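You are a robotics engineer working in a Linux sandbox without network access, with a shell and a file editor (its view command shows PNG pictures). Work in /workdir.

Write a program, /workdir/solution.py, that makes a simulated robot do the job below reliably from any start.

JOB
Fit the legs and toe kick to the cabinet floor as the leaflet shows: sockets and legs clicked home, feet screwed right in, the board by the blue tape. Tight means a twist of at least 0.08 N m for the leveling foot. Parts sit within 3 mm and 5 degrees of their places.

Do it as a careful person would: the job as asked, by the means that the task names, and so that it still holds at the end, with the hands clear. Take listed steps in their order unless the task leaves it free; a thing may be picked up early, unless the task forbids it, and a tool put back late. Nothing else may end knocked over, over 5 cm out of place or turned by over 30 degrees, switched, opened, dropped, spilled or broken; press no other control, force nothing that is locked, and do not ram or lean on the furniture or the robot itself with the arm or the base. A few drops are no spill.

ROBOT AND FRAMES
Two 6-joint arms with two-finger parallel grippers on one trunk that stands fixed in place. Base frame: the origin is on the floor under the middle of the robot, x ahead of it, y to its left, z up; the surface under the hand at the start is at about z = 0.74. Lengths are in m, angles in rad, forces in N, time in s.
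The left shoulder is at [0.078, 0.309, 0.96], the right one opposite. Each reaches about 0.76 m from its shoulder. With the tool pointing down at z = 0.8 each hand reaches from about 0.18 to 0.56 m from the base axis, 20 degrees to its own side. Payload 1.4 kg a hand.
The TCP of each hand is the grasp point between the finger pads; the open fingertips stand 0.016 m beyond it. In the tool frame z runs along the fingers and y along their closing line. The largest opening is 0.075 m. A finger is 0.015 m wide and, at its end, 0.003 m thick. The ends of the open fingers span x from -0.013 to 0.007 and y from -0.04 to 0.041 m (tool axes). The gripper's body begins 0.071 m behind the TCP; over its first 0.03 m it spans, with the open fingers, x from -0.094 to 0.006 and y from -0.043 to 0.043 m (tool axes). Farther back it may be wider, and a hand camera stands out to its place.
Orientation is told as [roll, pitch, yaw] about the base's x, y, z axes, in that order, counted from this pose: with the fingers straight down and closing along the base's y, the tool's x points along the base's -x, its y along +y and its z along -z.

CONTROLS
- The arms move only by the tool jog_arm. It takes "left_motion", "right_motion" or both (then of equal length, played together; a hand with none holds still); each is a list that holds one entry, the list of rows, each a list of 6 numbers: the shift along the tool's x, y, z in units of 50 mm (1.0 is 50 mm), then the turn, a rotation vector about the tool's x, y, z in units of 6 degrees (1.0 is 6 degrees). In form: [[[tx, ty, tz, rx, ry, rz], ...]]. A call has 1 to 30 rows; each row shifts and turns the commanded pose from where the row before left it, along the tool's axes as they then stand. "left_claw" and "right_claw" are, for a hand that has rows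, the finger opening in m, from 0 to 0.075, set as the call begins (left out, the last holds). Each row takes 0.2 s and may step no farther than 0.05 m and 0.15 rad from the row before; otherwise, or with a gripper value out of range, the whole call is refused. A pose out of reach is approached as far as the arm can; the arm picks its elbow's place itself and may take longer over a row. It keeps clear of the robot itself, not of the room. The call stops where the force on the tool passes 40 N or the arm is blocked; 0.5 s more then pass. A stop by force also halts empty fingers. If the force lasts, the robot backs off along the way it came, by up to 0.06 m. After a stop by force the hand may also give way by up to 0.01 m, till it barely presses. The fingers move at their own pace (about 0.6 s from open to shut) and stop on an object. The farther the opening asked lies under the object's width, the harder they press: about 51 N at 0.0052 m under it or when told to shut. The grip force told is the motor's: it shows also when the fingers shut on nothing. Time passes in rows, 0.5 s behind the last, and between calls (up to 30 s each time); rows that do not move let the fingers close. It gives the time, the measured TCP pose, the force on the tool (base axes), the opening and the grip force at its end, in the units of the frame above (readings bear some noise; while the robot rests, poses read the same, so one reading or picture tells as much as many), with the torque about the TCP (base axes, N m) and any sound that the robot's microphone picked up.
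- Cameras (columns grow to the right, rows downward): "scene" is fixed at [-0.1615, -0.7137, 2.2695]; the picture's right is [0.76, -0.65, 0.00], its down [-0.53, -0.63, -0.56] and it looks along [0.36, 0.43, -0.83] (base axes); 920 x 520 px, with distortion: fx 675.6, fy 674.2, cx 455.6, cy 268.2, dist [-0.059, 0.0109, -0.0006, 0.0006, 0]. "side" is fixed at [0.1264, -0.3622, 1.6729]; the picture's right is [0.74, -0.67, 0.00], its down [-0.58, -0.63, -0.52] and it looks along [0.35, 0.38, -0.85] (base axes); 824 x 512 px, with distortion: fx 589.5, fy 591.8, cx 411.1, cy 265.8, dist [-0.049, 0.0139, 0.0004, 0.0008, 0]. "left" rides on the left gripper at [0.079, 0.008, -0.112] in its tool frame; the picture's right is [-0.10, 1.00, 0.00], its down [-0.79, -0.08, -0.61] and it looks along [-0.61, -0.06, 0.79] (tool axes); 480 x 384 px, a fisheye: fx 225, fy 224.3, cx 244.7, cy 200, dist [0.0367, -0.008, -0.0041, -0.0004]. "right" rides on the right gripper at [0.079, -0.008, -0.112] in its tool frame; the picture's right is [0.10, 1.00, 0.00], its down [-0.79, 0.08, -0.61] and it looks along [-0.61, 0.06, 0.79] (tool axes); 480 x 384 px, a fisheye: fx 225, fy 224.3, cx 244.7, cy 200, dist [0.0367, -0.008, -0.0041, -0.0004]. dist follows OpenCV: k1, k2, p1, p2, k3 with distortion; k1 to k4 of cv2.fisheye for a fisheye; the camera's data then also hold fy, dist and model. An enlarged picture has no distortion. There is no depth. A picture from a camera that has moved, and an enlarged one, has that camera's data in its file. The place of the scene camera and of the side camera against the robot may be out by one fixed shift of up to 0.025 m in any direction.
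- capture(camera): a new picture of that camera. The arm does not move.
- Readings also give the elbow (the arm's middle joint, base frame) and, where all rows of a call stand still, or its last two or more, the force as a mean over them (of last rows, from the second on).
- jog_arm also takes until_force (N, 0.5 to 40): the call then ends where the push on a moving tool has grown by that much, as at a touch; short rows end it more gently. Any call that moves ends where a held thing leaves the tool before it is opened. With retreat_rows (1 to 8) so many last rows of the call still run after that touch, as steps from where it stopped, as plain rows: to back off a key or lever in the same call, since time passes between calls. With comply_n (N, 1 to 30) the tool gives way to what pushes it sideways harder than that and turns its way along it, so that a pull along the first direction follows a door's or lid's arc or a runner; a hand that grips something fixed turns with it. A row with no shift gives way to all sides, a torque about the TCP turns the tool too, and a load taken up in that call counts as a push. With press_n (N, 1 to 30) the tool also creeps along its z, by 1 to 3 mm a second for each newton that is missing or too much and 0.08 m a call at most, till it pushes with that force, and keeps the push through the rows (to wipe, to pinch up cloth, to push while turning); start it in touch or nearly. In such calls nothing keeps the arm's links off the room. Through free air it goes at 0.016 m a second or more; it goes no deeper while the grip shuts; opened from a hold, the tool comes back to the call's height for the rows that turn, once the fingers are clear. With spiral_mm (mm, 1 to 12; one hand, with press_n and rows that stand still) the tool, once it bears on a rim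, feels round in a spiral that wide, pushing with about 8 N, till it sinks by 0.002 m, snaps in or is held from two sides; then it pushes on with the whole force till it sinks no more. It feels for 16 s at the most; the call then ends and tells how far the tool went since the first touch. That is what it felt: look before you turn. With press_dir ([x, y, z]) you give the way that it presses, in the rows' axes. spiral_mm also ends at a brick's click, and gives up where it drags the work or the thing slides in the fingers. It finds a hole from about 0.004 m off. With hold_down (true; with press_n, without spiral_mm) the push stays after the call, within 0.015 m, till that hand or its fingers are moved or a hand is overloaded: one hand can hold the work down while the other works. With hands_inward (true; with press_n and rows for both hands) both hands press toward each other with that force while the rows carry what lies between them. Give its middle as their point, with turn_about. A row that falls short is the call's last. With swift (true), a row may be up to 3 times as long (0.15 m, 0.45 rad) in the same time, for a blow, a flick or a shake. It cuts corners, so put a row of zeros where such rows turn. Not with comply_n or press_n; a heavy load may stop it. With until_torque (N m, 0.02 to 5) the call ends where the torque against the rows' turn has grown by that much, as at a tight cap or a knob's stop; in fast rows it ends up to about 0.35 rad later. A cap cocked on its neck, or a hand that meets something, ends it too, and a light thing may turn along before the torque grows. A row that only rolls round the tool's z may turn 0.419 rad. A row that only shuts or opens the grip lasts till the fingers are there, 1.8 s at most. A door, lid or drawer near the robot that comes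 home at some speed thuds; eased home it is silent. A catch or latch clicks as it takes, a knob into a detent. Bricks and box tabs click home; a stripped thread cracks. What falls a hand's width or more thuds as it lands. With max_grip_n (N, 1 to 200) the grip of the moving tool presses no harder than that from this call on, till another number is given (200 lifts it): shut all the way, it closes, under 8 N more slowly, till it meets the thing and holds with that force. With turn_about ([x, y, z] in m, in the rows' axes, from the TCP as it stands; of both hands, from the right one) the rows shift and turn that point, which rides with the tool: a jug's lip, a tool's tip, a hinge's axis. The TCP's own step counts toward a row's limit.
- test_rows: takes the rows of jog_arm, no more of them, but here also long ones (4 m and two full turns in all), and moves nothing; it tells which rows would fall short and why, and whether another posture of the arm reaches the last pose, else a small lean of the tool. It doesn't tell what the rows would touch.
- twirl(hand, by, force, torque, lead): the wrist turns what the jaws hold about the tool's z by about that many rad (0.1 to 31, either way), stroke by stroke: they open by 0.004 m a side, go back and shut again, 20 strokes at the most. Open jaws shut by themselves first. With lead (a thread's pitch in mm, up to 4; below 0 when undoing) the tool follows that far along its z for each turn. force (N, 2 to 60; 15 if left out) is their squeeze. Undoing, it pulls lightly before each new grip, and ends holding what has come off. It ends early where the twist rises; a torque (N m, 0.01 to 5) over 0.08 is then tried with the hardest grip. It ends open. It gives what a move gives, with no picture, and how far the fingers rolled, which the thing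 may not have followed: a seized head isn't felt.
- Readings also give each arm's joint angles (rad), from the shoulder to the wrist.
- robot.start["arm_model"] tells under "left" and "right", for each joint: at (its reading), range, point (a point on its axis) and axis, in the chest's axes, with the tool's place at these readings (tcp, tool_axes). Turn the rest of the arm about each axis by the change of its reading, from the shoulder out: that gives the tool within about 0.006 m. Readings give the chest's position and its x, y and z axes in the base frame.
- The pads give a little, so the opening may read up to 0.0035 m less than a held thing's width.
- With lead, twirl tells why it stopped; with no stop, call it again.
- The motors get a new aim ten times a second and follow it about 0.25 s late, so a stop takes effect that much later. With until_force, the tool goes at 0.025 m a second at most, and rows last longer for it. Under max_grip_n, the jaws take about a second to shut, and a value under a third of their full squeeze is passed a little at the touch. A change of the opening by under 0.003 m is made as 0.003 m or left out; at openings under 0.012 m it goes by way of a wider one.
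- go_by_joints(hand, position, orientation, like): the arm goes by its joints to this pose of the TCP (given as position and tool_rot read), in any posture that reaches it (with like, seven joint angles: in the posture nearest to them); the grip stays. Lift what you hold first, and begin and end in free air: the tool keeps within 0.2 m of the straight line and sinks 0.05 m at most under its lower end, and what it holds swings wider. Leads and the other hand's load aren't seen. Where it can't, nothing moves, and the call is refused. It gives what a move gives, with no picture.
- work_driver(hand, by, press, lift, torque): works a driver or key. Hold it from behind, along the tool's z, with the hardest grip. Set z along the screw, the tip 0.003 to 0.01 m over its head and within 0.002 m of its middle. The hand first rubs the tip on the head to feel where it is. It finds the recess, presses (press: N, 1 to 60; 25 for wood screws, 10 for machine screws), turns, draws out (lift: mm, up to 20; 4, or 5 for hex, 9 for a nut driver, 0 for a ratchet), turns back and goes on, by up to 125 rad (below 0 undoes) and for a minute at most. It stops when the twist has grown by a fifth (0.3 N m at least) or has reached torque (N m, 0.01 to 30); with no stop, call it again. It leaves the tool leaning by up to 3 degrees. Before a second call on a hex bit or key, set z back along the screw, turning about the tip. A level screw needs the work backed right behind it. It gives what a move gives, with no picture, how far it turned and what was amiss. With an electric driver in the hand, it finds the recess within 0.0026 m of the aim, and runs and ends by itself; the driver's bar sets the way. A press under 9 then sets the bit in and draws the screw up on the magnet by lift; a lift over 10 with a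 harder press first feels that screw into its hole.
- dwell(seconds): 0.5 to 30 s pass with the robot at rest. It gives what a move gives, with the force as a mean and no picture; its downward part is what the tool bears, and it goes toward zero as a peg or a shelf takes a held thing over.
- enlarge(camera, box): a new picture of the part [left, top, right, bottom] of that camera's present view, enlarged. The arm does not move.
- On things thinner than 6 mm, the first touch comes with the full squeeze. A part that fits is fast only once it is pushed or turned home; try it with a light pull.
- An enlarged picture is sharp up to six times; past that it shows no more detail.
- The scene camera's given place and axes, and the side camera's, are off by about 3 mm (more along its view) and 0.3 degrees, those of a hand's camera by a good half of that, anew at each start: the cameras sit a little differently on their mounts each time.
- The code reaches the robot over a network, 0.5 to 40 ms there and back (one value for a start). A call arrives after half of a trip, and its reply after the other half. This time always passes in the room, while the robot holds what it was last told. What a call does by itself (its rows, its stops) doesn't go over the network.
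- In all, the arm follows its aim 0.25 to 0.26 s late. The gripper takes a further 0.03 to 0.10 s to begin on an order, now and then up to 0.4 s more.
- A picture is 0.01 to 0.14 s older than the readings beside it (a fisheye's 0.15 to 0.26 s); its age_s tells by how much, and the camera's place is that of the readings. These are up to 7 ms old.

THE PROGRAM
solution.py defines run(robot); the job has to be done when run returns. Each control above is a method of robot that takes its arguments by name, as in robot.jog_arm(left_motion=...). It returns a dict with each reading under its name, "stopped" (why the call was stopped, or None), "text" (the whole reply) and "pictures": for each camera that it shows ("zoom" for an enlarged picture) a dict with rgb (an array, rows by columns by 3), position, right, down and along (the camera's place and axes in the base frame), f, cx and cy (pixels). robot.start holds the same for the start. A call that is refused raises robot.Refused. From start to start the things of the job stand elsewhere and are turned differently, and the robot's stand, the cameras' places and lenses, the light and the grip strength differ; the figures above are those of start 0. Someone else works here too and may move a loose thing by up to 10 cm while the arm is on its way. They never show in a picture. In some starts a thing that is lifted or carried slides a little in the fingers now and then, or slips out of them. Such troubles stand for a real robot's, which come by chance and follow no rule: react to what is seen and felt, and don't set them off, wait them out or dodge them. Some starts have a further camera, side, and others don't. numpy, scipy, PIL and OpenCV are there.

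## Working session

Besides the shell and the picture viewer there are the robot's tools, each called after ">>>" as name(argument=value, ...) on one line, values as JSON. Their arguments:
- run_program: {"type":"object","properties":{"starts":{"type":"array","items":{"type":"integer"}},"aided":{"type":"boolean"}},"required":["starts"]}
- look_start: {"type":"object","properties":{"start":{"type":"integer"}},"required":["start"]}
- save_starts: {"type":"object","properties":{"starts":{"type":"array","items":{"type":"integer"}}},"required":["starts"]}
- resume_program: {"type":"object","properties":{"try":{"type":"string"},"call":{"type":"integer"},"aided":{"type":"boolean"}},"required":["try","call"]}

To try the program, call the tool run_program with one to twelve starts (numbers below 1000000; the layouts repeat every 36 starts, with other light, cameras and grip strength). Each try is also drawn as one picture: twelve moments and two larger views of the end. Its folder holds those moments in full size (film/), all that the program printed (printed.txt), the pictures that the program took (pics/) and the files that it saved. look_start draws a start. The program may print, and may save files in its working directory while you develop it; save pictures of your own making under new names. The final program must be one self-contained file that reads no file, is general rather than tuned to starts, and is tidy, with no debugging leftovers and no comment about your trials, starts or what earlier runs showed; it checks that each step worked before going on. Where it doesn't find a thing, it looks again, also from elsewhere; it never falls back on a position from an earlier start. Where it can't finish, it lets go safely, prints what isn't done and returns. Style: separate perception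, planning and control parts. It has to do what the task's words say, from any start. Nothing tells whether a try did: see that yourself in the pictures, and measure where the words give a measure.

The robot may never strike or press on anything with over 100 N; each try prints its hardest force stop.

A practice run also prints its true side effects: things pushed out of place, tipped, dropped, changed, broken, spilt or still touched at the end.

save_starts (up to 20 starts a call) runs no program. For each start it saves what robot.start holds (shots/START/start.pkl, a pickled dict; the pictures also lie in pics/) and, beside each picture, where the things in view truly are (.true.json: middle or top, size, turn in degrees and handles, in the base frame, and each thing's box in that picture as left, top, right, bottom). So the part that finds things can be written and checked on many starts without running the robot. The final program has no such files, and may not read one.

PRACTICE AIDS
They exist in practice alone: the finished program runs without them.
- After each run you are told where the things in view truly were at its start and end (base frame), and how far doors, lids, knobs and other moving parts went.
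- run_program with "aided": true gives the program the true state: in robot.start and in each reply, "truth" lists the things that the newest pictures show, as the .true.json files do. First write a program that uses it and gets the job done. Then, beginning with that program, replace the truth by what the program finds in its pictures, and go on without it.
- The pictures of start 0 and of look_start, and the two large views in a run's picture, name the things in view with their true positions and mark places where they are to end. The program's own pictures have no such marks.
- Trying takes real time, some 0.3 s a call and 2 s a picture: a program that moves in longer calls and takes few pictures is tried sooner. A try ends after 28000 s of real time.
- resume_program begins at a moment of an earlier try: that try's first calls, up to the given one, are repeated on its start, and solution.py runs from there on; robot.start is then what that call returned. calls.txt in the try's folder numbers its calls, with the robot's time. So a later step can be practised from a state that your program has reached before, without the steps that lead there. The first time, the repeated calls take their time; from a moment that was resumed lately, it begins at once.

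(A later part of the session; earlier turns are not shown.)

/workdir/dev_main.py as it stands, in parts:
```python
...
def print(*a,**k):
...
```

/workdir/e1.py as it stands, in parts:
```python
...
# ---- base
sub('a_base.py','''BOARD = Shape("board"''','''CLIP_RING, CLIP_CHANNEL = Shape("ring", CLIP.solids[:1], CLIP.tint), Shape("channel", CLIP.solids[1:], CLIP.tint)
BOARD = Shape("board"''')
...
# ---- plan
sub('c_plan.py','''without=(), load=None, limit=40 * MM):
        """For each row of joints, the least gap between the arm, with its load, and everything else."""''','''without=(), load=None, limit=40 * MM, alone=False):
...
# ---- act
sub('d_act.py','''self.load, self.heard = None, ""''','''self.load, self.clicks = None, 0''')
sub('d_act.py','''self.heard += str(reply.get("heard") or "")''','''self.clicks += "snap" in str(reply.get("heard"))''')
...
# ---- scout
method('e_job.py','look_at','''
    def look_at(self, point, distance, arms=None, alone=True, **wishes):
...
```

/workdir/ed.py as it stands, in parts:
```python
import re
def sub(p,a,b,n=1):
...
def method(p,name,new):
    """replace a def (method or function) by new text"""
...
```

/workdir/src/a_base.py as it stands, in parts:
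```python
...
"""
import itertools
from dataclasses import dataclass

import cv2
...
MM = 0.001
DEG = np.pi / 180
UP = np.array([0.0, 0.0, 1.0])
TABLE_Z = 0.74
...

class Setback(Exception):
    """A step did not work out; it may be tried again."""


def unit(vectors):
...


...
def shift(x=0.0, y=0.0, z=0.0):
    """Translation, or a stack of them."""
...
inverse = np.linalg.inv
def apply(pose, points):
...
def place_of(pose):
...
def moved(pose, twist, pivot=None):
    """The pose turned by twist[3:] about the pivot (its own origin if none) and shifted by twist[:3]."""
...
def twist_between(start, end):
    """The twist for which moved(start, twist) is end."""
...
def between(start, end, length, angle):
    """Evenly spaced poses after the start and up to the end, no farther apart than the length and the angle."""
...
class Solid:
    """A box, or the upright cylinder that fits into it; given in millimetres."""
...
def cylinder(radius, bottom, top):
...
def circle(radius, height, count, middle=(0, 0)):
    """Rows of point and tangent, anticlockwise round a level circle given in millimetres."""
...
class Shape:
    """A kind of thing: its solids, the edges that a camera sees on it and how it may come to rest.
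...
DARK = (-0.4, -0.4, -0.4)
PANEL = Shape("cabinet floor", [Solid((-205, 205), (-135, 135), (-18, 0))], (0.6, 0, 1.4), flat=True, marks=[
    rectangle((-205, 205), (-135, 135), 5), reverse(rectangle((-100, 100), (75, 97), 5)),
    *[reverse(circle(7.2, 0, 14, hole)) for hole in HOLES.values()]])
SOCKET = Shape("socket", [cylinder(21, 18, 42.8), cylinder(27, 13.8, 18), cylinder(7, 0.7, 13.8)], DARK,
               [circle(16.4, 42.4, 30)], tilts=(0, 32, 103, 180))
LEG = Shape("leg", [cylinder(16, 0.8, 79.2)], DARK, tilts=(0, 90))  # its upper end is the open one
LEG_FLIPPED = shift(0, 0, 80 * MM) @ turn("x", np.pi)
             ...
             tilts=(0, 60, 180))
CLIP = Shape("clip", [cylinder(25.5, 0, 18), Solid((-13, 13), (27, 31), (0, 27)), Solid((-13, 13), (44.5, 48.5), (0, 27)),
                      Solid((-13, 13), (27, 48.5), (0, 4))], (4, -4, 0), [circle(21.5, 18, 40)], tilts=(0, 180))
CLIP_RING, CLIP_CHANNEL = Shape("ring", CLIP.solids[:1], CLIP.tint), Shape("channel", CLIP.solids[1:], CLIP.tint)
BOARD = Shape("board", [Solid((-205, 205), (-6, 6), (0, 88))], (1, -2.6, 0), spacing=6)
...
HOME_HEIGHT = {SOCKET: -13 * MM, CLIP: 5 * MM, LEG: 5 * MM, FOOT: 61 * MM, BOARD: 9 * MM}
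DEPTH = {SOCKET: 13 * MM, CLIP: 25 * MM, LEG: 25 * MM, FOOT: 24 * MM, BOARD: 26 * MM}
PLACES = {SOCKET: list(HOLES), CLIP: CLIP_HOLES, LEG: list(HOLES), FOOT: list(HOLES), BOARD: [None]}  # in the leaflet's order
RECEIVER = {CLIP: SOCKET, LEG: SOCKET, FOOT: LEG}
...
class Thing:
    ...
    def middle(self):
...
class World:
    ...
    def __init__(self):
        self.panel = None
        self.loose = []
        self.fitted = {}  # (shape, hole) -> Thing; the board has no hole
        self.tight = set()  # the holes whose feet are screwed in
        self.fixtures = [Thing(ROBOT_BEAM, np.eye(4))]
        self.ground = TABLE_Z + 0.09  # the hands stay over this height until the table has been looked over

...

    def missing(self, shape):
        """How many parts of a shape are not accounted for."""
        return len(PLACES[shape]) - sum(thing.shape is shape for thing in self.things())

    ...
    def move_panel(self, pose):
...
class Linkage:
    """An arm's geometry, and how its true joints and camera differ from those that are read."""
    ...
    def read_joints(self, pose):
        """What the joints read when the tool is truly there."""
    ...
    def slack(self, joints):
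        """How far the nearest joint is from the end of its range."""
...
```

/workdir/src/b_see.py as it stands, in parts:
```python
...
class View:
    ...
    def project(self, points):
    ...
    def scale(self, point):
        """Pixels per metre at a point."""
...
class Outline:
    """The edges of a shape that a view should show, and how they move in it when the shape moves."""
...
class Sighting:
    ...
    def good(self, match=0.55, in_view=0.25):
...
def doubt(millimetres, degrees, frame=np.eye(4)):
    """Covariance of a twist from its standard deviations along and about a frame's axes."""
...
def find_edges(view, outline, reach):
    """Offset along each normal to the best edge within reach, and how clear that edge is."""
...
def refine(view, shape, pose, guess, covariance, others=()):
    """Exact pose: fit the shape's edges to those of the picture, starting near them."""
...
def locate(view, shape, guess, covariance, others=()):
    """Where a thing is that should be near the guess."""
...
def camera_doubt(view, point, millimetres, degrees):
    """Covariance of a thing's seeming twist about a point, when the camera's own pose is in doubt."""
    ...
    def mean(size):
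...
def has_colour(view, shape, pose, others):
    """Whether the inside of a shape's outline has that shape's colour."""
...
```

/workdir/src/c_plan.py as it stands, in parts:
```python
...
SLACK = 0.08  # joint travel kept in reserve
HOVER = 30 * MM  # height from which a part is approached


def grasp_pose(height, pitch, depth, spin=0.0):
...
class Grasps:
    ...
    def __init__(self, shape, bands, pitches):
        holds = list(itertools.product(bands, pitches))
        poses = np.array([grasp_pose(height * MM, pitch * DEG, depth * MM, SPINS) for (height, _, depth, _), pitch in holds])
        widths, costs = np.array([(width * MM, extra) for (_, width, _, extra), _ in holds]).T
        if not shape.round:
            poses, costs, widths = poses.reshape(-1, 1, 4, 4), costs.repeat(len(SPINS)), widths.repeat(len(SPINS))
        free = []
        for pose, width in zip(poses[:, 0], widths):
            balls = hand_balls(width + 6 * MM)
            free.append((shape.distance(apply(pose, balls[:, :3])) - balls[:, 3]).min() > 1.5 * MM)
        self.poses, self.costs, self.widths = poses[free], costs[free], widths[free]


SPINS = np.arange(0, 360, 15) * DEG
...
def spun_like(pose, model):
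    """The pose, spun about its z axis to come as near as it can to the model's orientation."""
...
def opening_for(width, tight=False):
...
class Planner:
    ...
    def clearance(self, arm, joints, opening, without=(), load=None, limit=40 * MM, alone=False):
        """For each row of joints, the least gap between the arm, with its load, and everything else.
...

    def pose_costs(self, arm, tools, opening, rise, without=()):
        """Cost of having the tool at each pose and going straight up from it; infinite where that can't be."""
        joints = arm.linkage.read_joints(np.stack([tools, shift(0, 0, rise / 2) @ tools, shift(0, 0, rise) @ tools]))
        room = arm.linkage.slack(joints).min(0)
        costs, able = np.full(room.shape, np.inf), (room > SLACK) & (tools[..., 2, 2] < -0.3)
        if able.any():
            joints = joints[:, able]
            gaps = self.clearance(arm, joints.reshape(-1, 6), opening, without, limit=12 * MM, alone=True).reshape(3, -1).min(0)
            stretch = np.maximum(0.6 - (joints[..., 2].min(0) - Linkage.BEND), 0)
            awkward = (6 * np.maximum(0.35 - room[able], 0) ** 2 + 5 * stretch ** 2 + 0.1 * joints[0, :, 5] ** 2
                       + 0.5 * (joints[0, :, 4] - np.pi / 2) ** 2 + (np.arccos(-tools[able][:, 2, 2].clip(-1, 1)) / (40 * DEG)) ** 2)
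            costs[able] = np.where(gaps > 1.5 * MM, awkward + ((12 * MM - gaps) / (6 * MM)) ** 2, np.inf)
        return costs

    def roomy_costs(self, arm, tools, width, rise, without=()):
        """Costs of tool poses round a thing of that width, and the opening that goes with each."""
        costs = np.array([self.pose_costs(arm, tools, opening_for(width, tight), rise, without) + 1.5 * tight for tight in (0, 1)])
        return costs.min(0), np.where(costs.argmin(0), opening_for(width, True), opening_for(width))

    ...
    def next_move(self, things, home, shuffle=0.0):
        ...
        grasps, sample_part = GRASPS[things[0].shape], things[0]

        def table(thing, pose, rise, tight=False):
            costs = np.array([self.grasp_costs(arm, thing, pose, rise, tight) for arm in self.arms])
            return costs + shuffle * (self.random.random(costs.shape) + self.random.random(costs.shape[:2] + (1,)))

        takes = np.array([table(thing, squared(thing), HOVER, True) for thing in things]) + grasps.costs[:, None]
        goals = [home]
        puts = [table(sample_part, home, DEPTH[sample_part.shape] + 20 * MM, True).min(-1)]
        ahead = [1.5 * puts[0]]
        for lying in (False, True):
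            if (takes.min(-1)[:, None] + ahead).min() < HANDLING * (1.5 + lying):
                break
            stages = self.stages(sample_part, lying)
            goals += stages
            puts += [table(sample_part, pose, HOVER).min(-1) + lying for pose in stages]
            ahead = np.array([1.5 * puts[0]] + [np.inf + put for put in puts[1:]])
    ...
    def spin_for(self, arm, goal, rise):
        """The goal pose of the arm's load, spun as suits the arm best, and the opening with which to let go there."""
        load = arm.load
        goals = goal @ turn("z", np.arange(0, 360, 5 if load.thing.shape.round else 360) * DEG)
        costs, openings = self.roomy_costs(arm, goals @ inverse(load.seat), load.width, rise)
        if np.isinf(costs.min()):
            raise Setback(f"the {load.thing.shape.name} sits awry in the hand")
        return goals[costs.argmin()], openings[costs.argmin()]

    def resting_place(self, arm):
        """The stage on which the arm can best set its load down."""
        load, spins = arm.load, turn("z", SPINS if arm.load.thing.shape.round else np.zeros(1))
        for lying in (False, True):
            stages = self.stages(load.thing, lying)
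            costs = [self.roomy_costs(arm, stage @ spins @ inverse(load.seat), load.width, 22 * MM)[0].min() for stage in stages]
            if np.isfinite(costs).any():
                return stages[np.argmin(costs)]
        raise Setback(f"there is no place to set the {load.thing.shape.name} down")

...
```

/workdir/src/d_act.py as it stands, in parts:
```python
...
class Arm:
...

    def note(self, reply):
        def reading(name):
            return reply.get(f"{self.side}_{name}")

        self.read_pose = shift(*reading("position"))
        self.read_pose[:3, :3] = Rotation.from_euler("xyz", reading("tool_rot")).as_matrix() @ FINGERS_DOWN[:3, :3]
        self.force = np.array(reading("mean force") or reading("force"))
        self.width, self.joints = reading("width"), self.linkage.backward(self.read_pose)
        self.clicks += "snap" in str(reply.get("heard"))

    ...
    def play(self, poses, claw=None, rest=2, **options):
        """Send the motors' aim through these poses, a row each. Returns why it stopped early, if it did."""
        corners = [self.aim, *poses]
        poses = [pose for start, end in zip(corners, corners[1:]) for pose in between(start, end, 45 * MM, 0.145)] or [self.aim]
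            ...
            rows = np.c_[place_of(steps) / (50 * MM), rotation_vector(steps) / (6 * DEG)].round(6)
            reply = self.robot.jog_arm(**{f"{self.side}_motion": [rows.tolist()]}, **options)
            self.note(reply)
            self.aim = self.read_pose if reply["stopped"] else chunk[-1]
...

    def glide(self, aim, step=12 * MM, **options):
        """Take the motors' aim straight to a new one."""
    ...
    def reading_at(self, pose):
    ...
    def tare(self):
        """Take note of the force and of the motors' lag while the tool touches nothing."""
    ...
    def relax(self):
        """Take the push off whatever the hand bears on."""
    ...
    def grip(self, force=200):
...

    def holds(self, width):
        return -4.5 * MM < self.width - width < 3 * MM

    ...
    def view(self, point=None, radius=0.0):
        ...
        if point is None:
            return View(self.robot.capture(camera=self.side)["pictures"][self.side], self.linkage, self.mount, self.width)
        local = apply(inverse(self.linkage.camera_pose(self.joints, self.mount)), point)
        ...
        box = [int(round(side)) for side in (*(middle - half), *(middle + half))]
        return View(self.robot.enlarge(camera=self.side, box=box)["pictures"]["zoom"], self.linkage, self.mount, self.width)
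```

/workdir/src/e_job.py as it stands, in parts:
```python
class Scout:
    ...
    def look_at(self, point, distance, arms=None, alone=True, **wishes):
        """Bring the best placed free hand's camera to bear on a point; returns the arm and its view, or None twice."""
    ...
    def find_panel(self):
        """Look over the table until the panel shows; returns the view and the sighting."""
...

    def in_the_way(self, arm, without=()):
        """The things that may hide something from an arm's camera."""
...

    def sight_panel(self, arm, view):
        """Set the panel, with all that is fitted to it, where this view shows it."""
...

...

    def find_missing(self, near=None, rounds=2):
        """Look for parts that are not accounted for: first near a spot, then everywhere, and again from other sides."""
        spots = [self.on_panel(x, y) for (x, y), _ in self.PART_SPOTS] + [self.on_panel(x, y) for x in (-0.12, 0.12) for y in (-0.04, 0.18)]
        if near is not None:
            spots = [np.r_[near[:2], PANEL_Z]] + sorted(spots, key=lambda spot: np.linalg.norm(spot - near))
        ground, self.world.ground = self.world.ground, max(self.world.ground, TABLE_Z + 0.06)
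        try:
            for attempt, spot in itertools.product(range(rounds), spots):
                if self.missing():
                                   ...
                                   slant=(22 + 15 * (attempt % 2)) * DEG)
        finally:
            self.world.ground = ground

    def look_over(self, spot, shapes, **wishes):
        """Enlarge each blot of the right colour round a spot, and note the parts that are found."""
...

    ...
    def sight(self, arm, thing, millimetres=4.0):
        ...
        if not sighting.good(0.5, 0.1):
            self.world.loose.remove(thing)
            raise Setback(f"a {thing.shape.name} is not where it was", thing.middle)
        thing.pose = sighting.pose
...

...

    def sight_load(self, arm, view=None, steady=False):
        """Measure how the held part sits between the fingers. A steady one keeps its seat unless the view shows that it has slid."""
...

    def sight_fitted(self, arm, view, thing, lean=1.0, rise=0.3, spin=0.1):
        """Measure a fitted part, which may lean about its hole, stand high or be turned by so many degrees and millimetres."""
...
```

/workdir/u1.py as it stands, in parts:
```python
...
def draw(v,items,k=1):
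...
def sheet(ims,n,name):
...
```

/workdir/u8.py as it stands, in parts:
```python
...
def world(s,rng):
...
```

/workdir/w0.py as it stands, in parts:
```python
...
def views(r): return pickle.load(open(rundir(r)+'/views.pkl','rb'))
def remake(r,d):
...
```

View /workdir/v/a.png

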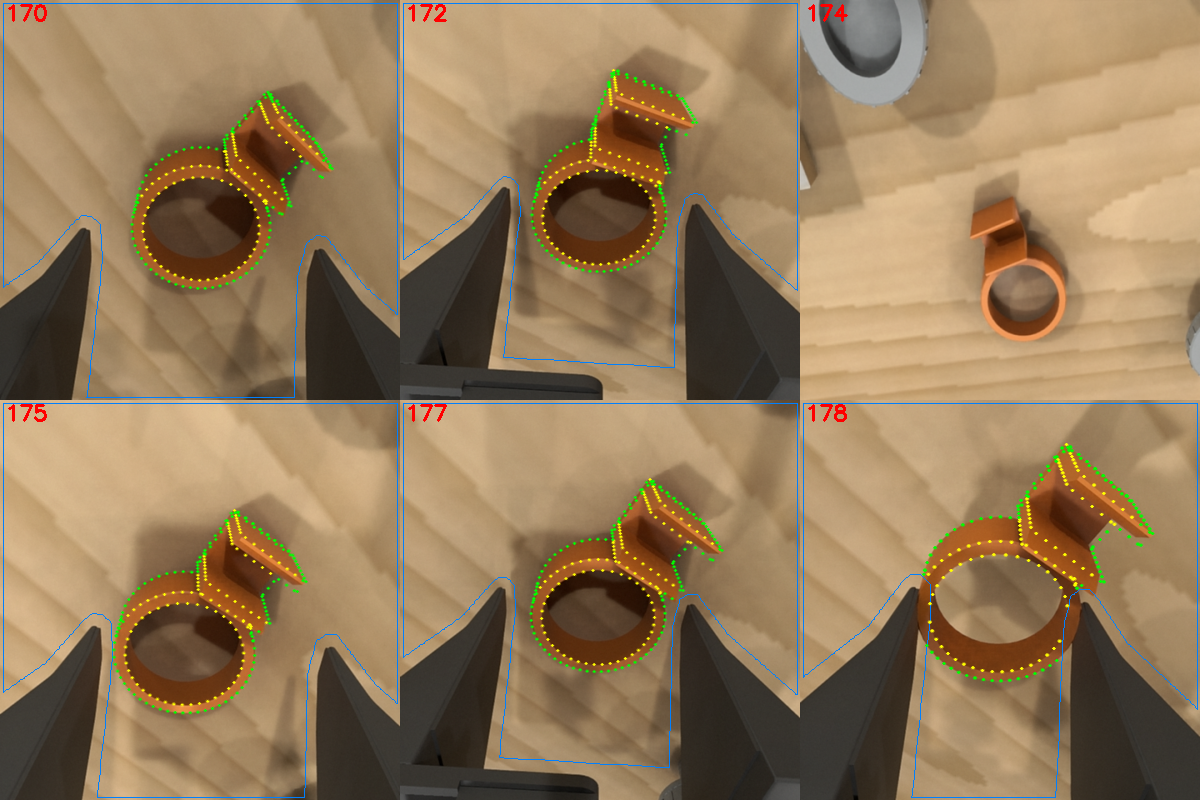

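```bash
cd /workdir && cat > x2.py <<'E'
from w0 import *
V=views('025_start3');ims=[]
for k in (178,172,164,163):
    ds=[d for d in V if d['pic']==k and d['shape']=='clip']
    if not ds: continue
    d=ds[0];v,sh,oth=remake('025_start3',d)
    c=v.project(apply(d['pose'],np.array([0,.033,.013])));r=int(.03*v.scale(place_of(d['pose'])))
    for it in ([],[(sh,d['pose'],oth)]):
        K=300/r/2*1.3;im=draw(v,it,K);x,y=(c*K).astype(int);ims.append(im[max(y-195,0):y+195,max(x-195,0):x+195])
sheet(ims[:6],3,'a')
E
python x2.py
```

```text
(no output)
```

View /workdir/v/a.png

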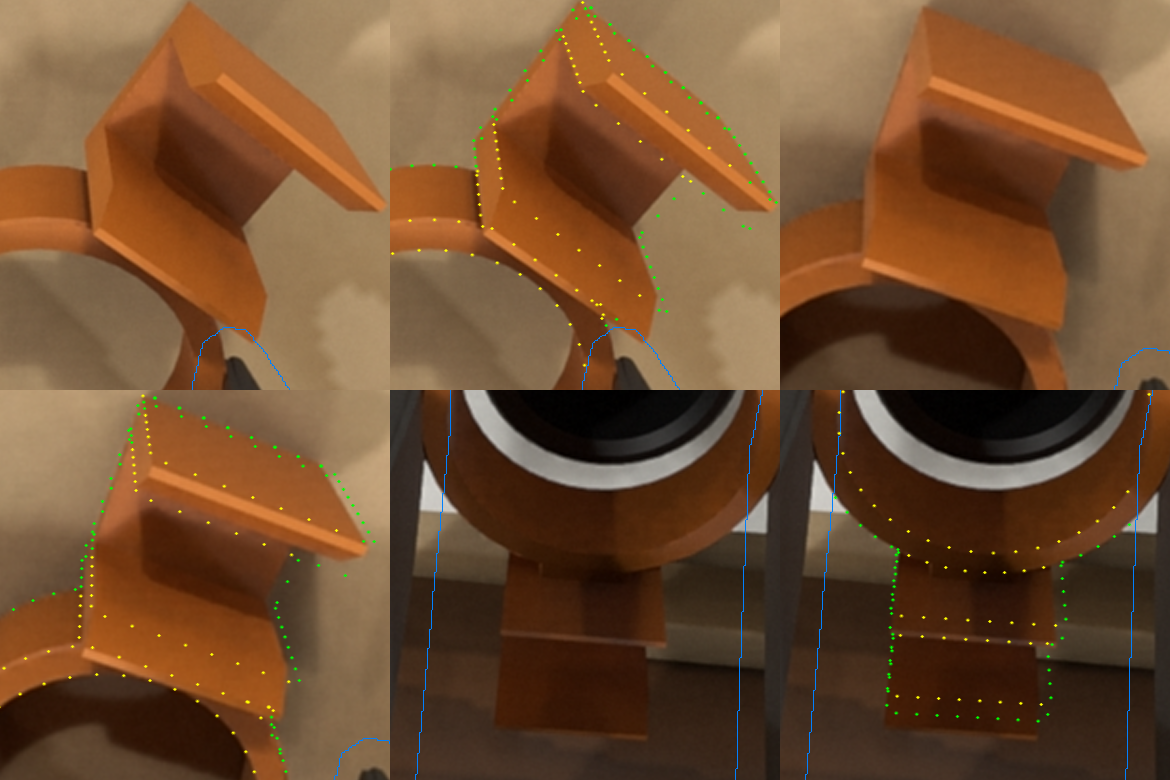

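```bash
cd /workdir && cat > x3.py <<'E'
from w0 import *
S=[]
for r in ('025_start3','025_start0','025_start5','025_start25'):
    seen=set();ds=[d for d in views(r) if d['shape']=='clip' and not (d['pic'] in seen or seen.add(d['pic']))]
    for d in ds[::max(1,len(ds)//6)][:6]: S.append((remake(r,d),d))
def mk(w,y1,y2,h,top,t,lip,base,R,H):
    x=(-w,w)
    return Shape("clip",[cylinder(R,0,H),Solid(x,(y1,y1+t),(0,h)),Solid(x,(y2-t,y2),(0,h)),Solid(x,(y1,y2),(0,base)),Solid(x,(y1,y1+lip),(0,top)),Solid(x,(y2-lip,y2),(0,top))],(4,-4,0),[circle(21.5,H,40)],tilts=(0,180))
def score(p):
    sh=mk(*p);tot=[]
    for (v,_,oth),d in S:
        s=refine(v,sh,d['pose'],d['pose'],doubt(2,2),oth);o=Outline(v,sh,s.pose,oth);off,cl=find_edges(v,o,5);g=v.scale(place_of(s.pose))*MM
        tot.append((s.match,s.detail,np.mean(np.where(o.border,1,.5)*cl*np.exp(-(off/(.5*g))**2))/np.mean(np.where(o.border,1,.5))))
    return np.mean(tot,0)
p=np.array([12.5,27,48.5,24,30,4,1.2,4,25.5,18.]);b=score(p);print(len(S),b)
for step in (1,.5,.25):
    for i in (0,1,2,4,6,8,9,7,5):
        for sg in (1,-1):
            while 1:
                q=p.copy();q[i]+=sg*step
                if q[6]<.7: break
                s=score(q)
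                if s[2]>b[2]+1e-3: p,b=q,s
                else: break
    print(p,b,flush=True)
E
OMP_NUM_THREADS=1 timeout 550 python x3.py
```

```text
24 [0.8046 0.7781 0.6814]
[12.5 27.  48.5 24.  30.   4.   1.2  4.  25.5 18. ] [0.8046 0.7781 0.6814]
[12.  27.  48.5 24.  30.   4.   0.7  4.  25.5 18. ] [0.8942 0.8361 0.7426]
[12.   27.25 48.5  24.   30.25  4.    0.7   4.   25.5  18.  ] [0.9022 0.8435 0.746 ]
```

```bash
cd /workdir && for r in 013 014 015 016 017; do echo "== $r $(wc -l < runs/${r}_start25/printed.txt) lines, $(wc -l < runs/${r}_start25/calls.txt) calls"; done; tail -32 runs/015_start25/printed.txt | cut -c1-260
```

```text
== 013 174 lines, 167 calls
== 014 100 lines, 269 calls
== 015 60 lines, 372 calls
== 016 25 lines, 297 calls
== 017 11 lines, 276 calls
tight Fz -0.1 Tz 0.1 rollerr 0.93  foot 0.839 163.0 leg 94.0 sock 107.0 clip -132.0
tight Fz 0.1 Tz 0.12 rollerr 0.95  foot 0.839 158.0 leg 89.0 sock 102.0 clip -137.0
tight Fz 1.9 Tz 0.18 rollerr 0.91  foot 0.839 153.0 leg 84.0 sock 97.0 clip -142.0
tight Fz -0.3 Tz 0.11 rollerr 1.21  foot 0.839 148.0 leg 80.0 sock 92.0 clip -147.0
tight Fz -0.6 Tz 0.15 rollerr 0.83  foot 0.839 143.0 leg 74.0 sock 87.0 clip -152.0
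tight Fz 0.5 Tz 0.16 rollerr 1.03  foot 0.839 138.0 leg 69.0 sock 82.0 clip -157.0
tight Fz 0.6 Tz 0.17 rollerr 1.15  foot 0.839 133.0 leg 65.0 sock 77.0 clip -162.0
end Fz 3.5 Tz 0.13 rollerr 1.07  foot 0.839 63.0 leg -4.0 sock 9.0 clip 130.0
pressed Fz 0.3 Tz -0.01 rollerr -0.42  foot 0.839 63.0 leg -4.0 sock 9.0 clip 130.0
tight Fz 0.6 Tz 0.15 rollerr 1.08  foot 0.839 60.0 leg -7.0 sock 6.0 clip 127.0
tight Fz -0.5 Tz 0.12 rollerr 1.0  foot 0.839 55.0 leg -12.0 sock 1.0 clip 122.0
tight Fz 0.2 Tz 0.14 rollerr 0.73  foot 0.839 50.0 leg -17.0 sock -4.0 clip 116.0
tight Fz 0.0 Tz 0.15 rollerr 0.7  foot 0.839 45.0 leg -22.0 sock -9.0 clip 111.0
tight Fz 0.1 Tz 0.16 rollerr 0.85  foot 0.839 40.0 leg -27.0 sock -14.0 clip 106.0
tight Fz -0.3 Tz 0.15 rollerr 0.91  foot 0.839 35.0 leg -32.0 sock -19.0 clip 102.0
tight Fz -0.2 Tz 0.13 rollerr 1.05  foot 0.839 30.0 leg -37.0 sock -24.0 clip 97.0
tight Fz 0.3 Tz 0.11 rollerr 0.83  foot 0.839 25.0 leg -42.0 sock -29.0 clip 91.0
tight Fz 1.4 Tz 0.1 rollerr 0.85  foot 0.839 20.0 leg -47.0 sock -34.0 clip 86.0
tight Fz 0.1 Tz 0.12 rollerr 0.82  foot 0.839 15.0 leg -52.0 sock -39.0 clip 81.0
end Fz 3.6 Tz 0.18 rollerr 1.19  foot 0.839 -55.0 leg -119.0 sock -106.0 clip 15.0
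pressed Fz 0.3 Tz 0.03 rollerr -0.52  foot 0.839 -55.0 leg -119.0 sock -106.0 clip 15.0
tight Fz 0.8 Tz 0.15 rollerr 0.93  foot 0.839 -58.0 leg -122.0 sock -109.0 clip 12.0
tight Fz 0.1 Tz 0.15 rollerr 1.1  foot 0.839 -63.0 leg -127.0 sock -114.0 clip 7.0
tight Fz 0.1 Tz 0.11 rollerr 0.79  foot 0.839 -68.0 leg -132.0 sock -119.0 clip 1.0
tight Fz 0.6 Tz 0.15 rollerr 0.8  foot 0.839 -73.0 leg -137.0 sock -124.0 clip -4.0
tight Fz 0.0 Tz 0.13 rollerr 1.0  foot 0.839 -78.0 leg -142.0 sock -129.0 clip -8.0
tight Fz -0.7 Tz 0.13 rollerr 1.14  foot 0.839 -83.0 leg -147.0 sock -134.0 clip -13.0
tight Fz 0.7 Tz 0.11 rollerr 0.99  foot 0.839 -88.0 leg -152.0 sock -139.0 clip -18.0
tight Fz 0.3 Tz 0.1 rollerr 1.12  foot 0.839 -93.0 leg -157.0 sock -144.0 clip -23.0
tight Fz -0.5 Tz 0.11 rollerr 0.85  foot 0.839 -98.0 leg -162.0 sock -149.0 clip -29.0
tight Fz 0.0 Tz 0.12 rollerr 0.81  foot 0.839 -103.0 leg -167.0 sock -154.0 clip -34.0
end Fz 2.8 Tz 0.14 rollerr 1.07  foot 0.839 -173.0 leg 123.0 sock 136.0 clip -103.0
```

```bash
cd /workdir && head -14 runs/015_start25/printed.txt | cut -c1-200; echo ...; cat runs/016_start25/printed.txt | cut -c1-200; echo ...; cat runs/017_start25/printed.txt | cut -c1-300; echo; tail -25 runs/017_start25/solution.py | cut -c1-220
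```

```text
free Fz -0.3 Tz 0.01 rollerr 0.35  foot 0.84 59.0 leg -133.0 sock -121.0 clip 0.0
free Fz -0.2 Tz 0.0 rollerr 0.54  foot 0.84 59.0 leg -133.0 sock -121.0 clip 0.0
free Fz 1.0 Tz 0.03 rollerr 0.28  foot 0.84 59.0 leg -133.0 sock -121.0 clip 0.0
free Fz -0.3 Tz 0.03 rollerr 0.32  foot 0.84 59.0 leg -133.0 sock -121.0 clip 0.0
free Fz -0.4 Tz 0.04 rollerr 0.3  foot 0.84 59.0 leg -133.0 sock -121.0 clip 0.0
free Fz -0.3 Tz 0.07 rollerr 0.28  foot 0.84 59.0 leg -133.0 sock -121.0 clip 0.0
run Fz 0.2 Tz 0.04 rollerr 0.59  foot 0.84 40.0 leg -134.0 sock -121.0 clip 0.0
run Fz 0.5 Tz 0.01 rollerr 0.6  foot 0.84 20.0 leg -134.0 sock -121.0 clip 0.0
run Fz 0.1 Tz 0.03 rollerr 0.44  foot 0.839 0.0 leg -134.0 sock -121.0 clip 0.0
run Fz 1.9 Tz 0.04 rollerr 0.33  foot 0.839 -20.0 leg -134.0 sock -121.0 clip 0.0
run Fz 0.7 Tz 0.07 rollerr 0.59  foot 0.839 -40.0 leg -134.0 sock -121.0 clip 0.0
run Fz 2.0 Tz 0.13 rollerr 0.67  foot 0.839 -60.0 leg -135.0 sock -123.0 clip -2.0
pressed Fz 0.9 Tz 0.01 rollerr -0.19  foot 0.839 -60.0 leg -135.0 sock -123.0 clip -2.0
tight Fz -0.4 Tz 0.15 rollerr 1.2  foot 0.839 -63.0 leg -136.0 sock -123.0 clip -2.0
...
run Fz 2.2 Tz 0.14 rollerr 0.85  foot 0.839 -60.0 leg -135.0 sock -123.0 clip -2.0
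pressed Fz 5.3 Tz 0.0 rollerr -0.19  foot 0.839 -60.0 leg -135.0 sock -123.0 clip -2.0
tight Fz 2.7 Tz 0.09 rollerr 1.19  foot 0.839 -63.0 leg -136.0 sock -123.0 clip -2.0
tight Fz -0.1 Tz 0.17 rollerr 1.28  foot 0.839 -68.0 leg -136.0 sock -123.0 clip -2.0
tight Fz 0.8 Tz 0.14 rollerr 1.48  foot 0.839 -72.0 leg -137.0 sock -124.0 clip -3.0
tight Fz -1.2 Tz 0.19 rollerr 1.21  foot 0.839 -78.0 leg -141.0 sock -129.0 clip -8.0
tight Fz 2.1 Tz 0.14 rollerr 1.12  foot 0.839 -83.0 leg -147.0 sock -134.0 clip -13.0
tight Fz 4.6 Tz 0.15 rollerr 1.14  foot 0.839 -88.0 leg -152.0 sock -139.0 clip -18.0
end Fz 3.4 Tz 0.15 rollerr 1.63  foot 0.839 -97.0 leg -161.0 sock -148.0 clip -27.0
pressed Fz 10.4 Tz 0.0 rollerr -0.19  foot 0.839 -97.0 leg -161.0 sock -148.0 clip -28.0
tight Fz 6.8 Tz 0.24 rollerr 1.48  foot 0.839 -100.0 leg -164.0 sock -151.0 clip -31.0
tight Fz 7.5 Tz 0.17 rollerr 1.78  foot 0.839 -105.0 leg -169.0 sock -156.0 clip -35.0
tight Fz 9.9 Tz 0.19 rollerr 1.4  foot 0.839 -110.0 leg -174.0 sock -161.0 clip -41.0
tight Fz 7.1 Tz 0.24 rollerr 1.87  foot 0.839 -115.0 leg -179.0 sock -166.0 clip -45.0
tight Fz 6.1 Tz 0.2 rollerr 1.62  foot 0.839 -120.0 leg 176.0 sock -171.0 clip -50.0
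tight Fz 10.2 Tz 0.22 rollerr 1.7  foot 0.839 -125.0 leg 171.0 sock -176.0 clip -55.0
end Fz 10.2 Tz 0.18 rollerr 1.74  foot 0.839 -135.0 leg 161.0 sock 174.0 clip -65.0
pressed Fz 15.0 Tz -0.12 rollerr -0.32  foot 0.839 -135.0 leg 161.0 sock 174.0 clip -66.0
tight Fz 13.2 Tz 0.25 rollerr 1.65  foot 0.839 -138.0 leg 158.0 sock 171.0 clip -68.0
tight Fz 10.9 Tz 0.22 rollerr 1.79  foot 0.839 -143.0 leg 154.0 sock 166.0 clip -73.0
tight Fz 10.6 Tz 0.19 rollerr 1.81  foot 0.839 -148.0 leg 149.0 sock 161.0 clip -78.0
tight Fz 15.1 Tz 0.28 rollerr 1.88  foot 0.839 -153.0 leg 144.0 sock 157.0 clip -83.0
tight Fz 12.1 Tz 0.25 rollerr 1.74  foot 0.839 -158.0 leg 139.0 sock 151.0 clip -88.0
tight Fz 12.2 Tz 0.26 rollerr 1.99  foot 0.839 -162.0 leg 134.0 sock 147.0 clip -93.0
end Fz 11.9 Tz 0.25 rollerr 2.03  foot 0.839 -172.0 leg 124.0 sock 137.0 clip -103.0
...
0 [1.5, 2.5, 0.1] [0.344, 0.208, 0.749] -89.0 [0.265, 0.052, 0.84] 2
1 [3.3, 2.6, 0.5] [0.344, 0.208, 0.749] -89.0 [0.265, 0.053, 0.84] 2
2 [4.9, 3.8, 0.1] [0.344, 0.208, 0.749] -89.0 [0.264, 0.053, 0.84] 2
3 [2.9, 0.2, 0.6] [0.344, 0.208, 0.749] -89.0 [0.263, 0.053, 0.84] 3
4 [5.0, 3.3, 0.3] [0.344, 0.208, 0.749] -89.0 [0.263, 0.053, 0.84] 3
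5 [5.3, 3.0, -0.3] [0.343, 0.208, 0.749] -89.0 [0.262, 0.053, 0.84] 3
6 [4.6, 2.0, -0.9] [0.343, 0.208, 0.749] -90.0 [0.261, 0.053, 0.84] 3
7 [5.6, 2.6, -0.3] [0.343, 0.208, 0.749] -90.0 [0.26, 0.053, 0.841] 4
8 [4.8, 1.4, 1.1] [0.342, 0.208, 0.749] -90.0 [0.259, 0.053, 0.841] 4
9 [5.2, 2.2, -0.5] [0.342, 0.208, 0.749] -90.0 [0.258, 0.053, 0.841] 4
resync [0.0034 0.0027 0.0023]

import sys; sys.path.insert(0,'/workdir')
from devexp import *
def run(robot):
    x=X(robot);L,R=x.A['left'],x.A['right']
    x.look();h=x.hole(1,-1)
    R.jog([[0]*6]*1,claw=0,max_grip_n=200)
    for k in range(10):
        R.to(R.p+[-.002,0,0]);l=R.last;x.look('right');f=x.near('cabinet floor',0);t=x.near('leveling foot',h)
        print(k,l['right_force'],f['centre'],f['yaw'],t['centre'],t['tilt'])
    R.to(R.p+[.004,0,0]);R.jog([[0]*6]*2,claw=.07);R.to(R.p+[0,0,.08]);x.go(R,[.3,-.1,.95],Rt(0))
    D={}
    t=x.near('toe kick clip',[.423,-.229,.755]);c=np.array(t['centre'])
    for nm,p,Q in (('top',[.37,-.229,.87],Rt(0,30)),('side',[.40,-.229,.80],Rt(13,50)),('front',[.423,-.2,.82],Rt(-75,20))):
        x.go(R,p,Q);r=x.look('right');z=zoom(robot,'right',r['pictures']['right'],c,55);D[nm]=(r['pictures']['right'],z,x.T);x.go(R,[.35,-.22,.92],Q)
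    x.go(R,[.3,-.3,.97],Rt(0))
    x.go(L,[.40,.30,.93],Rt(0,20));r=x.look('left');D['board']=(r['pictures']['left'],zoom(robot,'left',r['pictures']['left'],[.518,.35,.77],60),x.T)
    pickle.dump(D,open('clip.pkl','wb'))
```

```bash
cd /workdir && cp -r src src_bak1 && cat > x4.py <<'E'
from ed import *
# ---- models
sub('a_base.py','''LEG = Shape("leg", [cylinder(16, 0.8, 79.2)], DARK, tilts=(0, 90))  # its upper end is the open one''',
 '''LEG = Shape("leg", [cylinder(16, 0.8, 79.2)], DARK, [circle(11.3, 79.2, 24)], tilts=(0, 90))  # its upper end is the open one''')
sub('a_base.py','''CLIP = Shape("clip", [cylinder(25.5, 0, 18), Solid((-13, 13), (27, 31), (0, 27)), Solid((-13, 13), (44.5, 48.5), (0, 27)),
                      Solid((-13, 13), (27, 48.5), (0, 4))], (4, -4, 0), [circle(21.5, 18, 40)], tilts=(0, 180))''',
'''CLIP = Shape("clip", [cylinder(25.5, 0, 18)] + [Solid((-12, 12), y, (0, top)) for y, top in [
    ((27.2, 48.5), 4), ((27.2, 31.2), 24), ((44.5, 48.5), 24), ((27.2, 28), 30.2), ((47.7, 48.5), 30.2)]],
    (4, -4, 0), [circle(21.5, 18, 40)], tilts=(0, 180))''')
sub('a_base.py','BOARD: 26 * MM}','BOARD: 27 * MM}')
sub('a_base.py','''class Setback(Exception):
    """A step did not work out; it may be tried again."""''','''class Setback(Exception):
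    """A step did not work out; it may be tried again."""''')
sub('a_base.py','''        self.tight = set()''','''        self.last_seen = None  # where a part that has gone astray was last seen
        self.tight = set()''')
sub('a_base.py','''    def missing(self, shape):''','''    def lose(self, thing):
        """Strike a thing off, to be looked for again."""
        self.loose = [other for other in self.loose if other is not thing]
        self.last_seen = thing.middle

    def missing(self, shape):''')
# ---- planner
sub('c_plan.py','''        self.poses, self.costs, self.widths = poses[free], costs[free], widths[free]
''','''        self.poses, self.costs, self.widths = poses[free], costs[free], widths[free]
        self.blind = unit(apply(self.poses[:, 0], CAMERA) - shape.middle)[:, 2] > np.cos(15 * DEG)  # it hides its own place
''')
sub('c_plan.py','''HOVER = 30 * MM  # height from which a part is approached
''','''HOVER = 30 * MM  # height from which a part is approached
CAMERA = np.array([79, 0, -112]) * MM  # about where the hand's camera sits in the tool frame
''')
method('c_plan.py','pose_costs','''
    def pose_costs(self, arm, tools, opening, rise, without=(), reserve=1.0):
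        """Cost of having the tool at each pose and going straight up from it; infinite where that can't be.

        A plan keeps the whole reserve of joint travel and room; a move that is under way may use some of it up.
        """
        joints = arm.linkage.read_joints(np.stack([tools, shift(0, 0, rise / 2) @ tools, shift(0, 0, rise) @ tools]))
        room = arm.linkage.slack(joints).min(0)
        costs, able = np.full(room.shape, np.inf), (room > reserve * SLACK) & (tools[..., 2, 2] < -0.3)
        if able.any():
            joints = joints[:, able]
            gaps = self.clearance(arm, joints.reshape(-1, 6), opening, without, limit=12 * MM, alone=True).reshape(3, -1).min(0)
            bend = joints[..., 2].min(0) - Linkage.BEND
            lean = np.arccos(-tools[able][:, 2, 2].clip(-1, 1))
            awkward = (6 * np.maximum(0.35 - room[able], 0) ** 2 + 4 * np.maximum(0.7 - bend, 0) ** 2 + 80 * np.maximum(0.45 - bend, 0) ** 2
                       + 0.1 * joints[0, :, 5] ** 2 + 0.5 * (joints[0, :, 4] - np.pi / 2) ** 2 + (lean / (40 * DEG)) ** 2)
            costs[able] = np.where(gaps > (3 * reserve - 1.5) * MM, awkward + ((12 * MM - gaps) / (6 * MM)) ** 2, np.inf)
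        return costs
''')
method('c_plan.py','roomy_costs','''
    def roomy_costs(self, arm, tools, width, rise, without=(), reserve=1.0):
        """Costs of tool poses round a thing of that width, and the opening that goes with each."""
        openings = np.array([opening_for(width), opening_for(width, tight=True)])
        costs = np.array([self.pose_costs(arm, tools, opening, rise, without, reserve) for opening in openings])
        costs[1] += 1.5
        return costs.min(0), openings[costs.argmin(0)]
''')
sub('c_plan.py','''        puts = [table(sample_part, home, DEPTH[sample_part.shape] + 20 * MM, True).min(-1)]''',
'''        puts = [table(sample_part, home, DEPTH[sample_part.shape] + 20 * MM, True).min(-1) + grasps.blind * DEPTH[sample_part.shape] / (15 * MM)]''')
sub('c_plan.py','self.roomy_costs(arm, goals @ inverse(load.seat), load.width, rise)','self.roomy_costs(arm, goals @ inverse(load.seat), load.width, rise, reserve=0.0)')
sub('c_plan.py','load.width, 22 * MM)[0].min() for stage in stages]','load.width, 22 * MM, reserve=0.3)[0].min()\n                     for stage in stages]')
# ---- arm
method('d_act.py','steer','''
    def steer(self, pose, step=12 * MM, dip=0.0, **options):
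        """Move by as much as the tool is off the pose, whatever lies between the motors' aim and their reading.

        With a dip the tool comes down from at least that far above, so that the joints' friction has the same sense each time.
        """
        aim = moved(self.aim, twist_between(self.read_pose, self.reading_at(pose)))
        if not dip:
            return self.glide(aim, step, **options)
        above = shift(0, 0, max(dip, self.aim[2, 3] - aim[2, 3] - 3 * MM)) @ aim
        return self.play(between(self.aim, above, step, 5 * step) + between(above, aim, step, 5 * step), **options)
''')
sub('d_act.py','''        self.clicks += "snap" in str(reply.get("heard"))''','''        self.clicks += str(reply.get("heard")).count("snap") - str(reply.get("heard")).count("pop")''')
sub('d_act.py','''            reply = self.robot.jog_arm(**{f"{self.side}_motion": [rows.tolist()]}, **options)
''','''            reply = self.call("jog_arm", **{f"{self.side}_motion": [rows.tolist()]}, **options)
''')
sub('d_act.py','''    def note(self, reply):''','''    def call(self, control, **arguments):
        try:
            return getattr(self.robot, control)(**arguments)
        except self.robot.Refused as refusal:
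            raise Setback(f"the robot refused a call ({refusal})") from refusal

    def note(self, reply):''')
sub('d_act.py','self.robot.capture(camera=self.side)','self.call("capture", camera=self.side)')
sub('d_act.py','self.robot.enlarge(camera=self.side, box=box)','self.call("enlarge", camera=self.side, box=box)')
sub('d_act.py','''    def holds(self, width):''','''    def grip_anew(self):
        """Let a part that is stuck on its way in settle, and grip it again."""
        self.relax()
        self.play([], claw=self.width + 6 * MM, rest=4)
        self.tare()
        self.grip()

    def holds(self, width):''')
# ---- scout
sub('e_job.py','''            self.world.loose.remove(thing)
            raise Setback(f"a {thing.shape.name} is not where it was", thing.middle)''','''            self.world.lose(thing)
            raise Setback(f"a {thing.shape.name} is not where it was")''')
method('e_job.py','sight_load','''
    def sight_load(self, arm, view=None, fresh=False):
        """Measure how the held part sits between the fingers; returns whether the view shows it.

        Unless it is freshly taken, it keeps its seat as long as no other one fits the picture clearly better.
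        """
        load = arm.load
        others, guess = self.in_the_way(arm, [load.thing]), arm.pose @ load.seat
        view = view or (arm.view() if load.thing.shape is BOARD else arm.view(load.thing.middle, load.thing.shape.radius + 15 * MM))

        def unsure(slide):
            return (doubt((2.5 * slide, min(1.5, 3 * slide), 2.5 * slide), np.array([1, 4, 1]) * slide, arm.pose)
                    + doubt(0.1, (0.1, 0.1, 4 * slide), guess))

        best = refine(view, load.thing.shape, guess, guess, unsure(0.6 if fresh else 0.12), others)
        for slide in (1, 3.5):
            if best.match + best.detail < 1.65 or fresh and slide == 1:
                other = locate(view, load.thing.shape, guess, unsure(slide), others)
                if other.match + other.detail > max(best.match + best.detail + (0.04 if fresh and slide == 1 else 0.25), 1.25):
                    best = other
        if best.good(0.55, 0.08):
            load.seat, load.thing.pose = inverse(arm.pose) @ best.pose, best.pose
        return best.good(0.55, 0.08)
''')
method('e_job.py','gauge','''
    def gauge(self, arm, hole, lean):
        """Measure the held part and what is to take it, which may lean by so many degrees; returns the part's home."""
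        shape = arm.load.thing.shape
        panel = self.sight_panel(arm, arm.view())
        home = self.world.home(shape, hole)
        top, bottom = apply(arm.load.thing.pose, 2 * shape.middle[2] * UP), apply(home, (DEPTH[shape] - 20 * MM) * UP)
        zoom = arm.view((top + bottom) / 2, np.linalg.norm(top - bottom) / 2 + 35 * MM)
        self.sight_load(arm, zoom)
        if shape is SOCKET:
            closer = refine(zoom, PANEL, panel.pose, panel.pose, 4 * panel.covariance, self.in_the_way(arm))
            if closer.good(0.6, 0):
                self.world.move_panel(closer.pose)
            return self.world.home(shape, hole)
        receiver = self.world.fitted[RECEIVER[shape], hole]
        receiver.pose = self.world.home(receiver.shape, hole)
        self.sight_fitted(arm, zoom, receiver, lean)
        return spun_like(receiver.pose @ shift(0, 0, HOME_HEIGHT[shape] - HOME_HEIGHT[receiver.shape]), home)

    def height_of_load(self, arm, hole):
        """How far the held part stands over its home, if it has not slid in the fingers."""
        self.sight_panel(arm, arm.view())
        return (inverse(self.world.home(arm.load.thing.shape, hole)) @ arm.pose @ arm.load.seat)[2, 3]

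    def height_of_fitted(self, arm, shape, hole, rise=3.0):
        """Measure a part in its place; returns how far it stands over its home, or None if it is not seen there."""
        thing = self.world.fitted[shape, hole]
        self.sight_panel(arm, arm.view())
        before = thing.pose
        if not self.sight_fitted(arm, arm.view(thing.middle, shape.radius + 25 * MM), thing, 1.2, rise, 3.0):
            return None
        if shape.round:
            thing.pose = spun_like(thing.pose, before)
        return apply(inverse(self.world.home(shape, hole)), thing.middle)[2] - shape.middle[2]
''')
sub('e_job.py','''    def find_missing(self, near=None, rounds=2):
        """Look for parts that are not accounted for: first near a spot, then everywhere, and again from other sides."""
''','''    def find_missing(self, rounds=2):
        """Look for parts that are not accounted for: where one was last seen, then everywhere, and again from other sides."""
        near = self.world.last_seen
''')
sub('e_job.py','''    def look_over(self, spot, shapes, **wishes):''','''    def look_into(self, shape, hole):
        """See whether a part that was lost over its place stands in it."""
        home = self.world.home(shape, hole)
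        arm, view = self.look_at(apply(home, shape.middle), 0.3, slant=45 * DEG)
        if view:
            self.sight_panel(arm, view)
            guess, others = self.world.home(shape, hole) @ shift(0, 0, 6 * MM), self.in_the_way(arm)
            zoom = arm.view(apply(guess, shape.middle), shape.radius + 30 * MM)
            sighting = locate(zoom, shape, guess, doubt((1.5, 1.5, 5), (3, 3, 12)), others)
            if sighting.good(0.7, 0.25) and has_colour(zoom, shape, sighting.pose, others):
                self.world.loose.append(Thing(shape, sighting.pose))

    def look_over(self, spot, shapes, **wishes):''')
sub('e_job.py','''    def in_the_way(self, arm, without=()):''','''    def check_panel(self):
        """Look whether the panel has been moved, with the hands kept high."""
        with self.world.hands_over(0.12):
            arm, view = self.look_at(place_of(self.world.panel.pose), 0.42)
            if not view or not self.match_panel(arm, view):
                self.world.move_panel(self.find_panel()[1].pose)

    def in_the_way(self, arm, without=()):''')
method('e_job.py','sight_panel','''
    def match_panel(self, arm, view):
        """Set the panel, with all that is fitted to it, where this view shows it; returns the sighting, or None."""
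        guess, others = self.world.panel.pose, self.in_the_way(arm)
        for slide in (3, 14):
            unsure = camera_doubt(view, place_of(guess), 4, 0.8) + doubt((slide, slide, 0.1), (0.1, 0.1, slide / 4))
            sighting = locate(view, PANEL, guess, unsure, others)
            if sighting.good(0.62, 0.08):
                self.world.move_panel(sighting.pose)
                return sighting
        return None

    def sight_panel(self, arm, view):
        sighting = self.match_panel(arm, view)
        if not sighting:
            raise Setback("the cabinet floor is not where it was")
        return sighting
''')
sub('e_job.py','''        ground, self.world.ground = self.world.ground, max(self.world.ground, TABLE_Z + 0.06)
        try:
''','''        with self.world.hands_over(0.08):
''')
sub('e_job.py','''        finally:
            self.world.ground = ground
''','')
sub('a_base.py','''    def lose(self, thing):''','''    @contextmanager
    def hands_over(self, height):
        """Keep the hands that far over the table, on which things may stand unknown."""
        ground, self.ground = self.ground, max(self.ground, TABLE_Z + height)
        try:
            yield
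        finally:
            self.ground = ground

    def lose(self, thing):''')
sub('a_base.py','import itertools\n','import itertools\nfrom contextlib import contextmanager\n')
E
python x4.py
```

```text
(no output)
```

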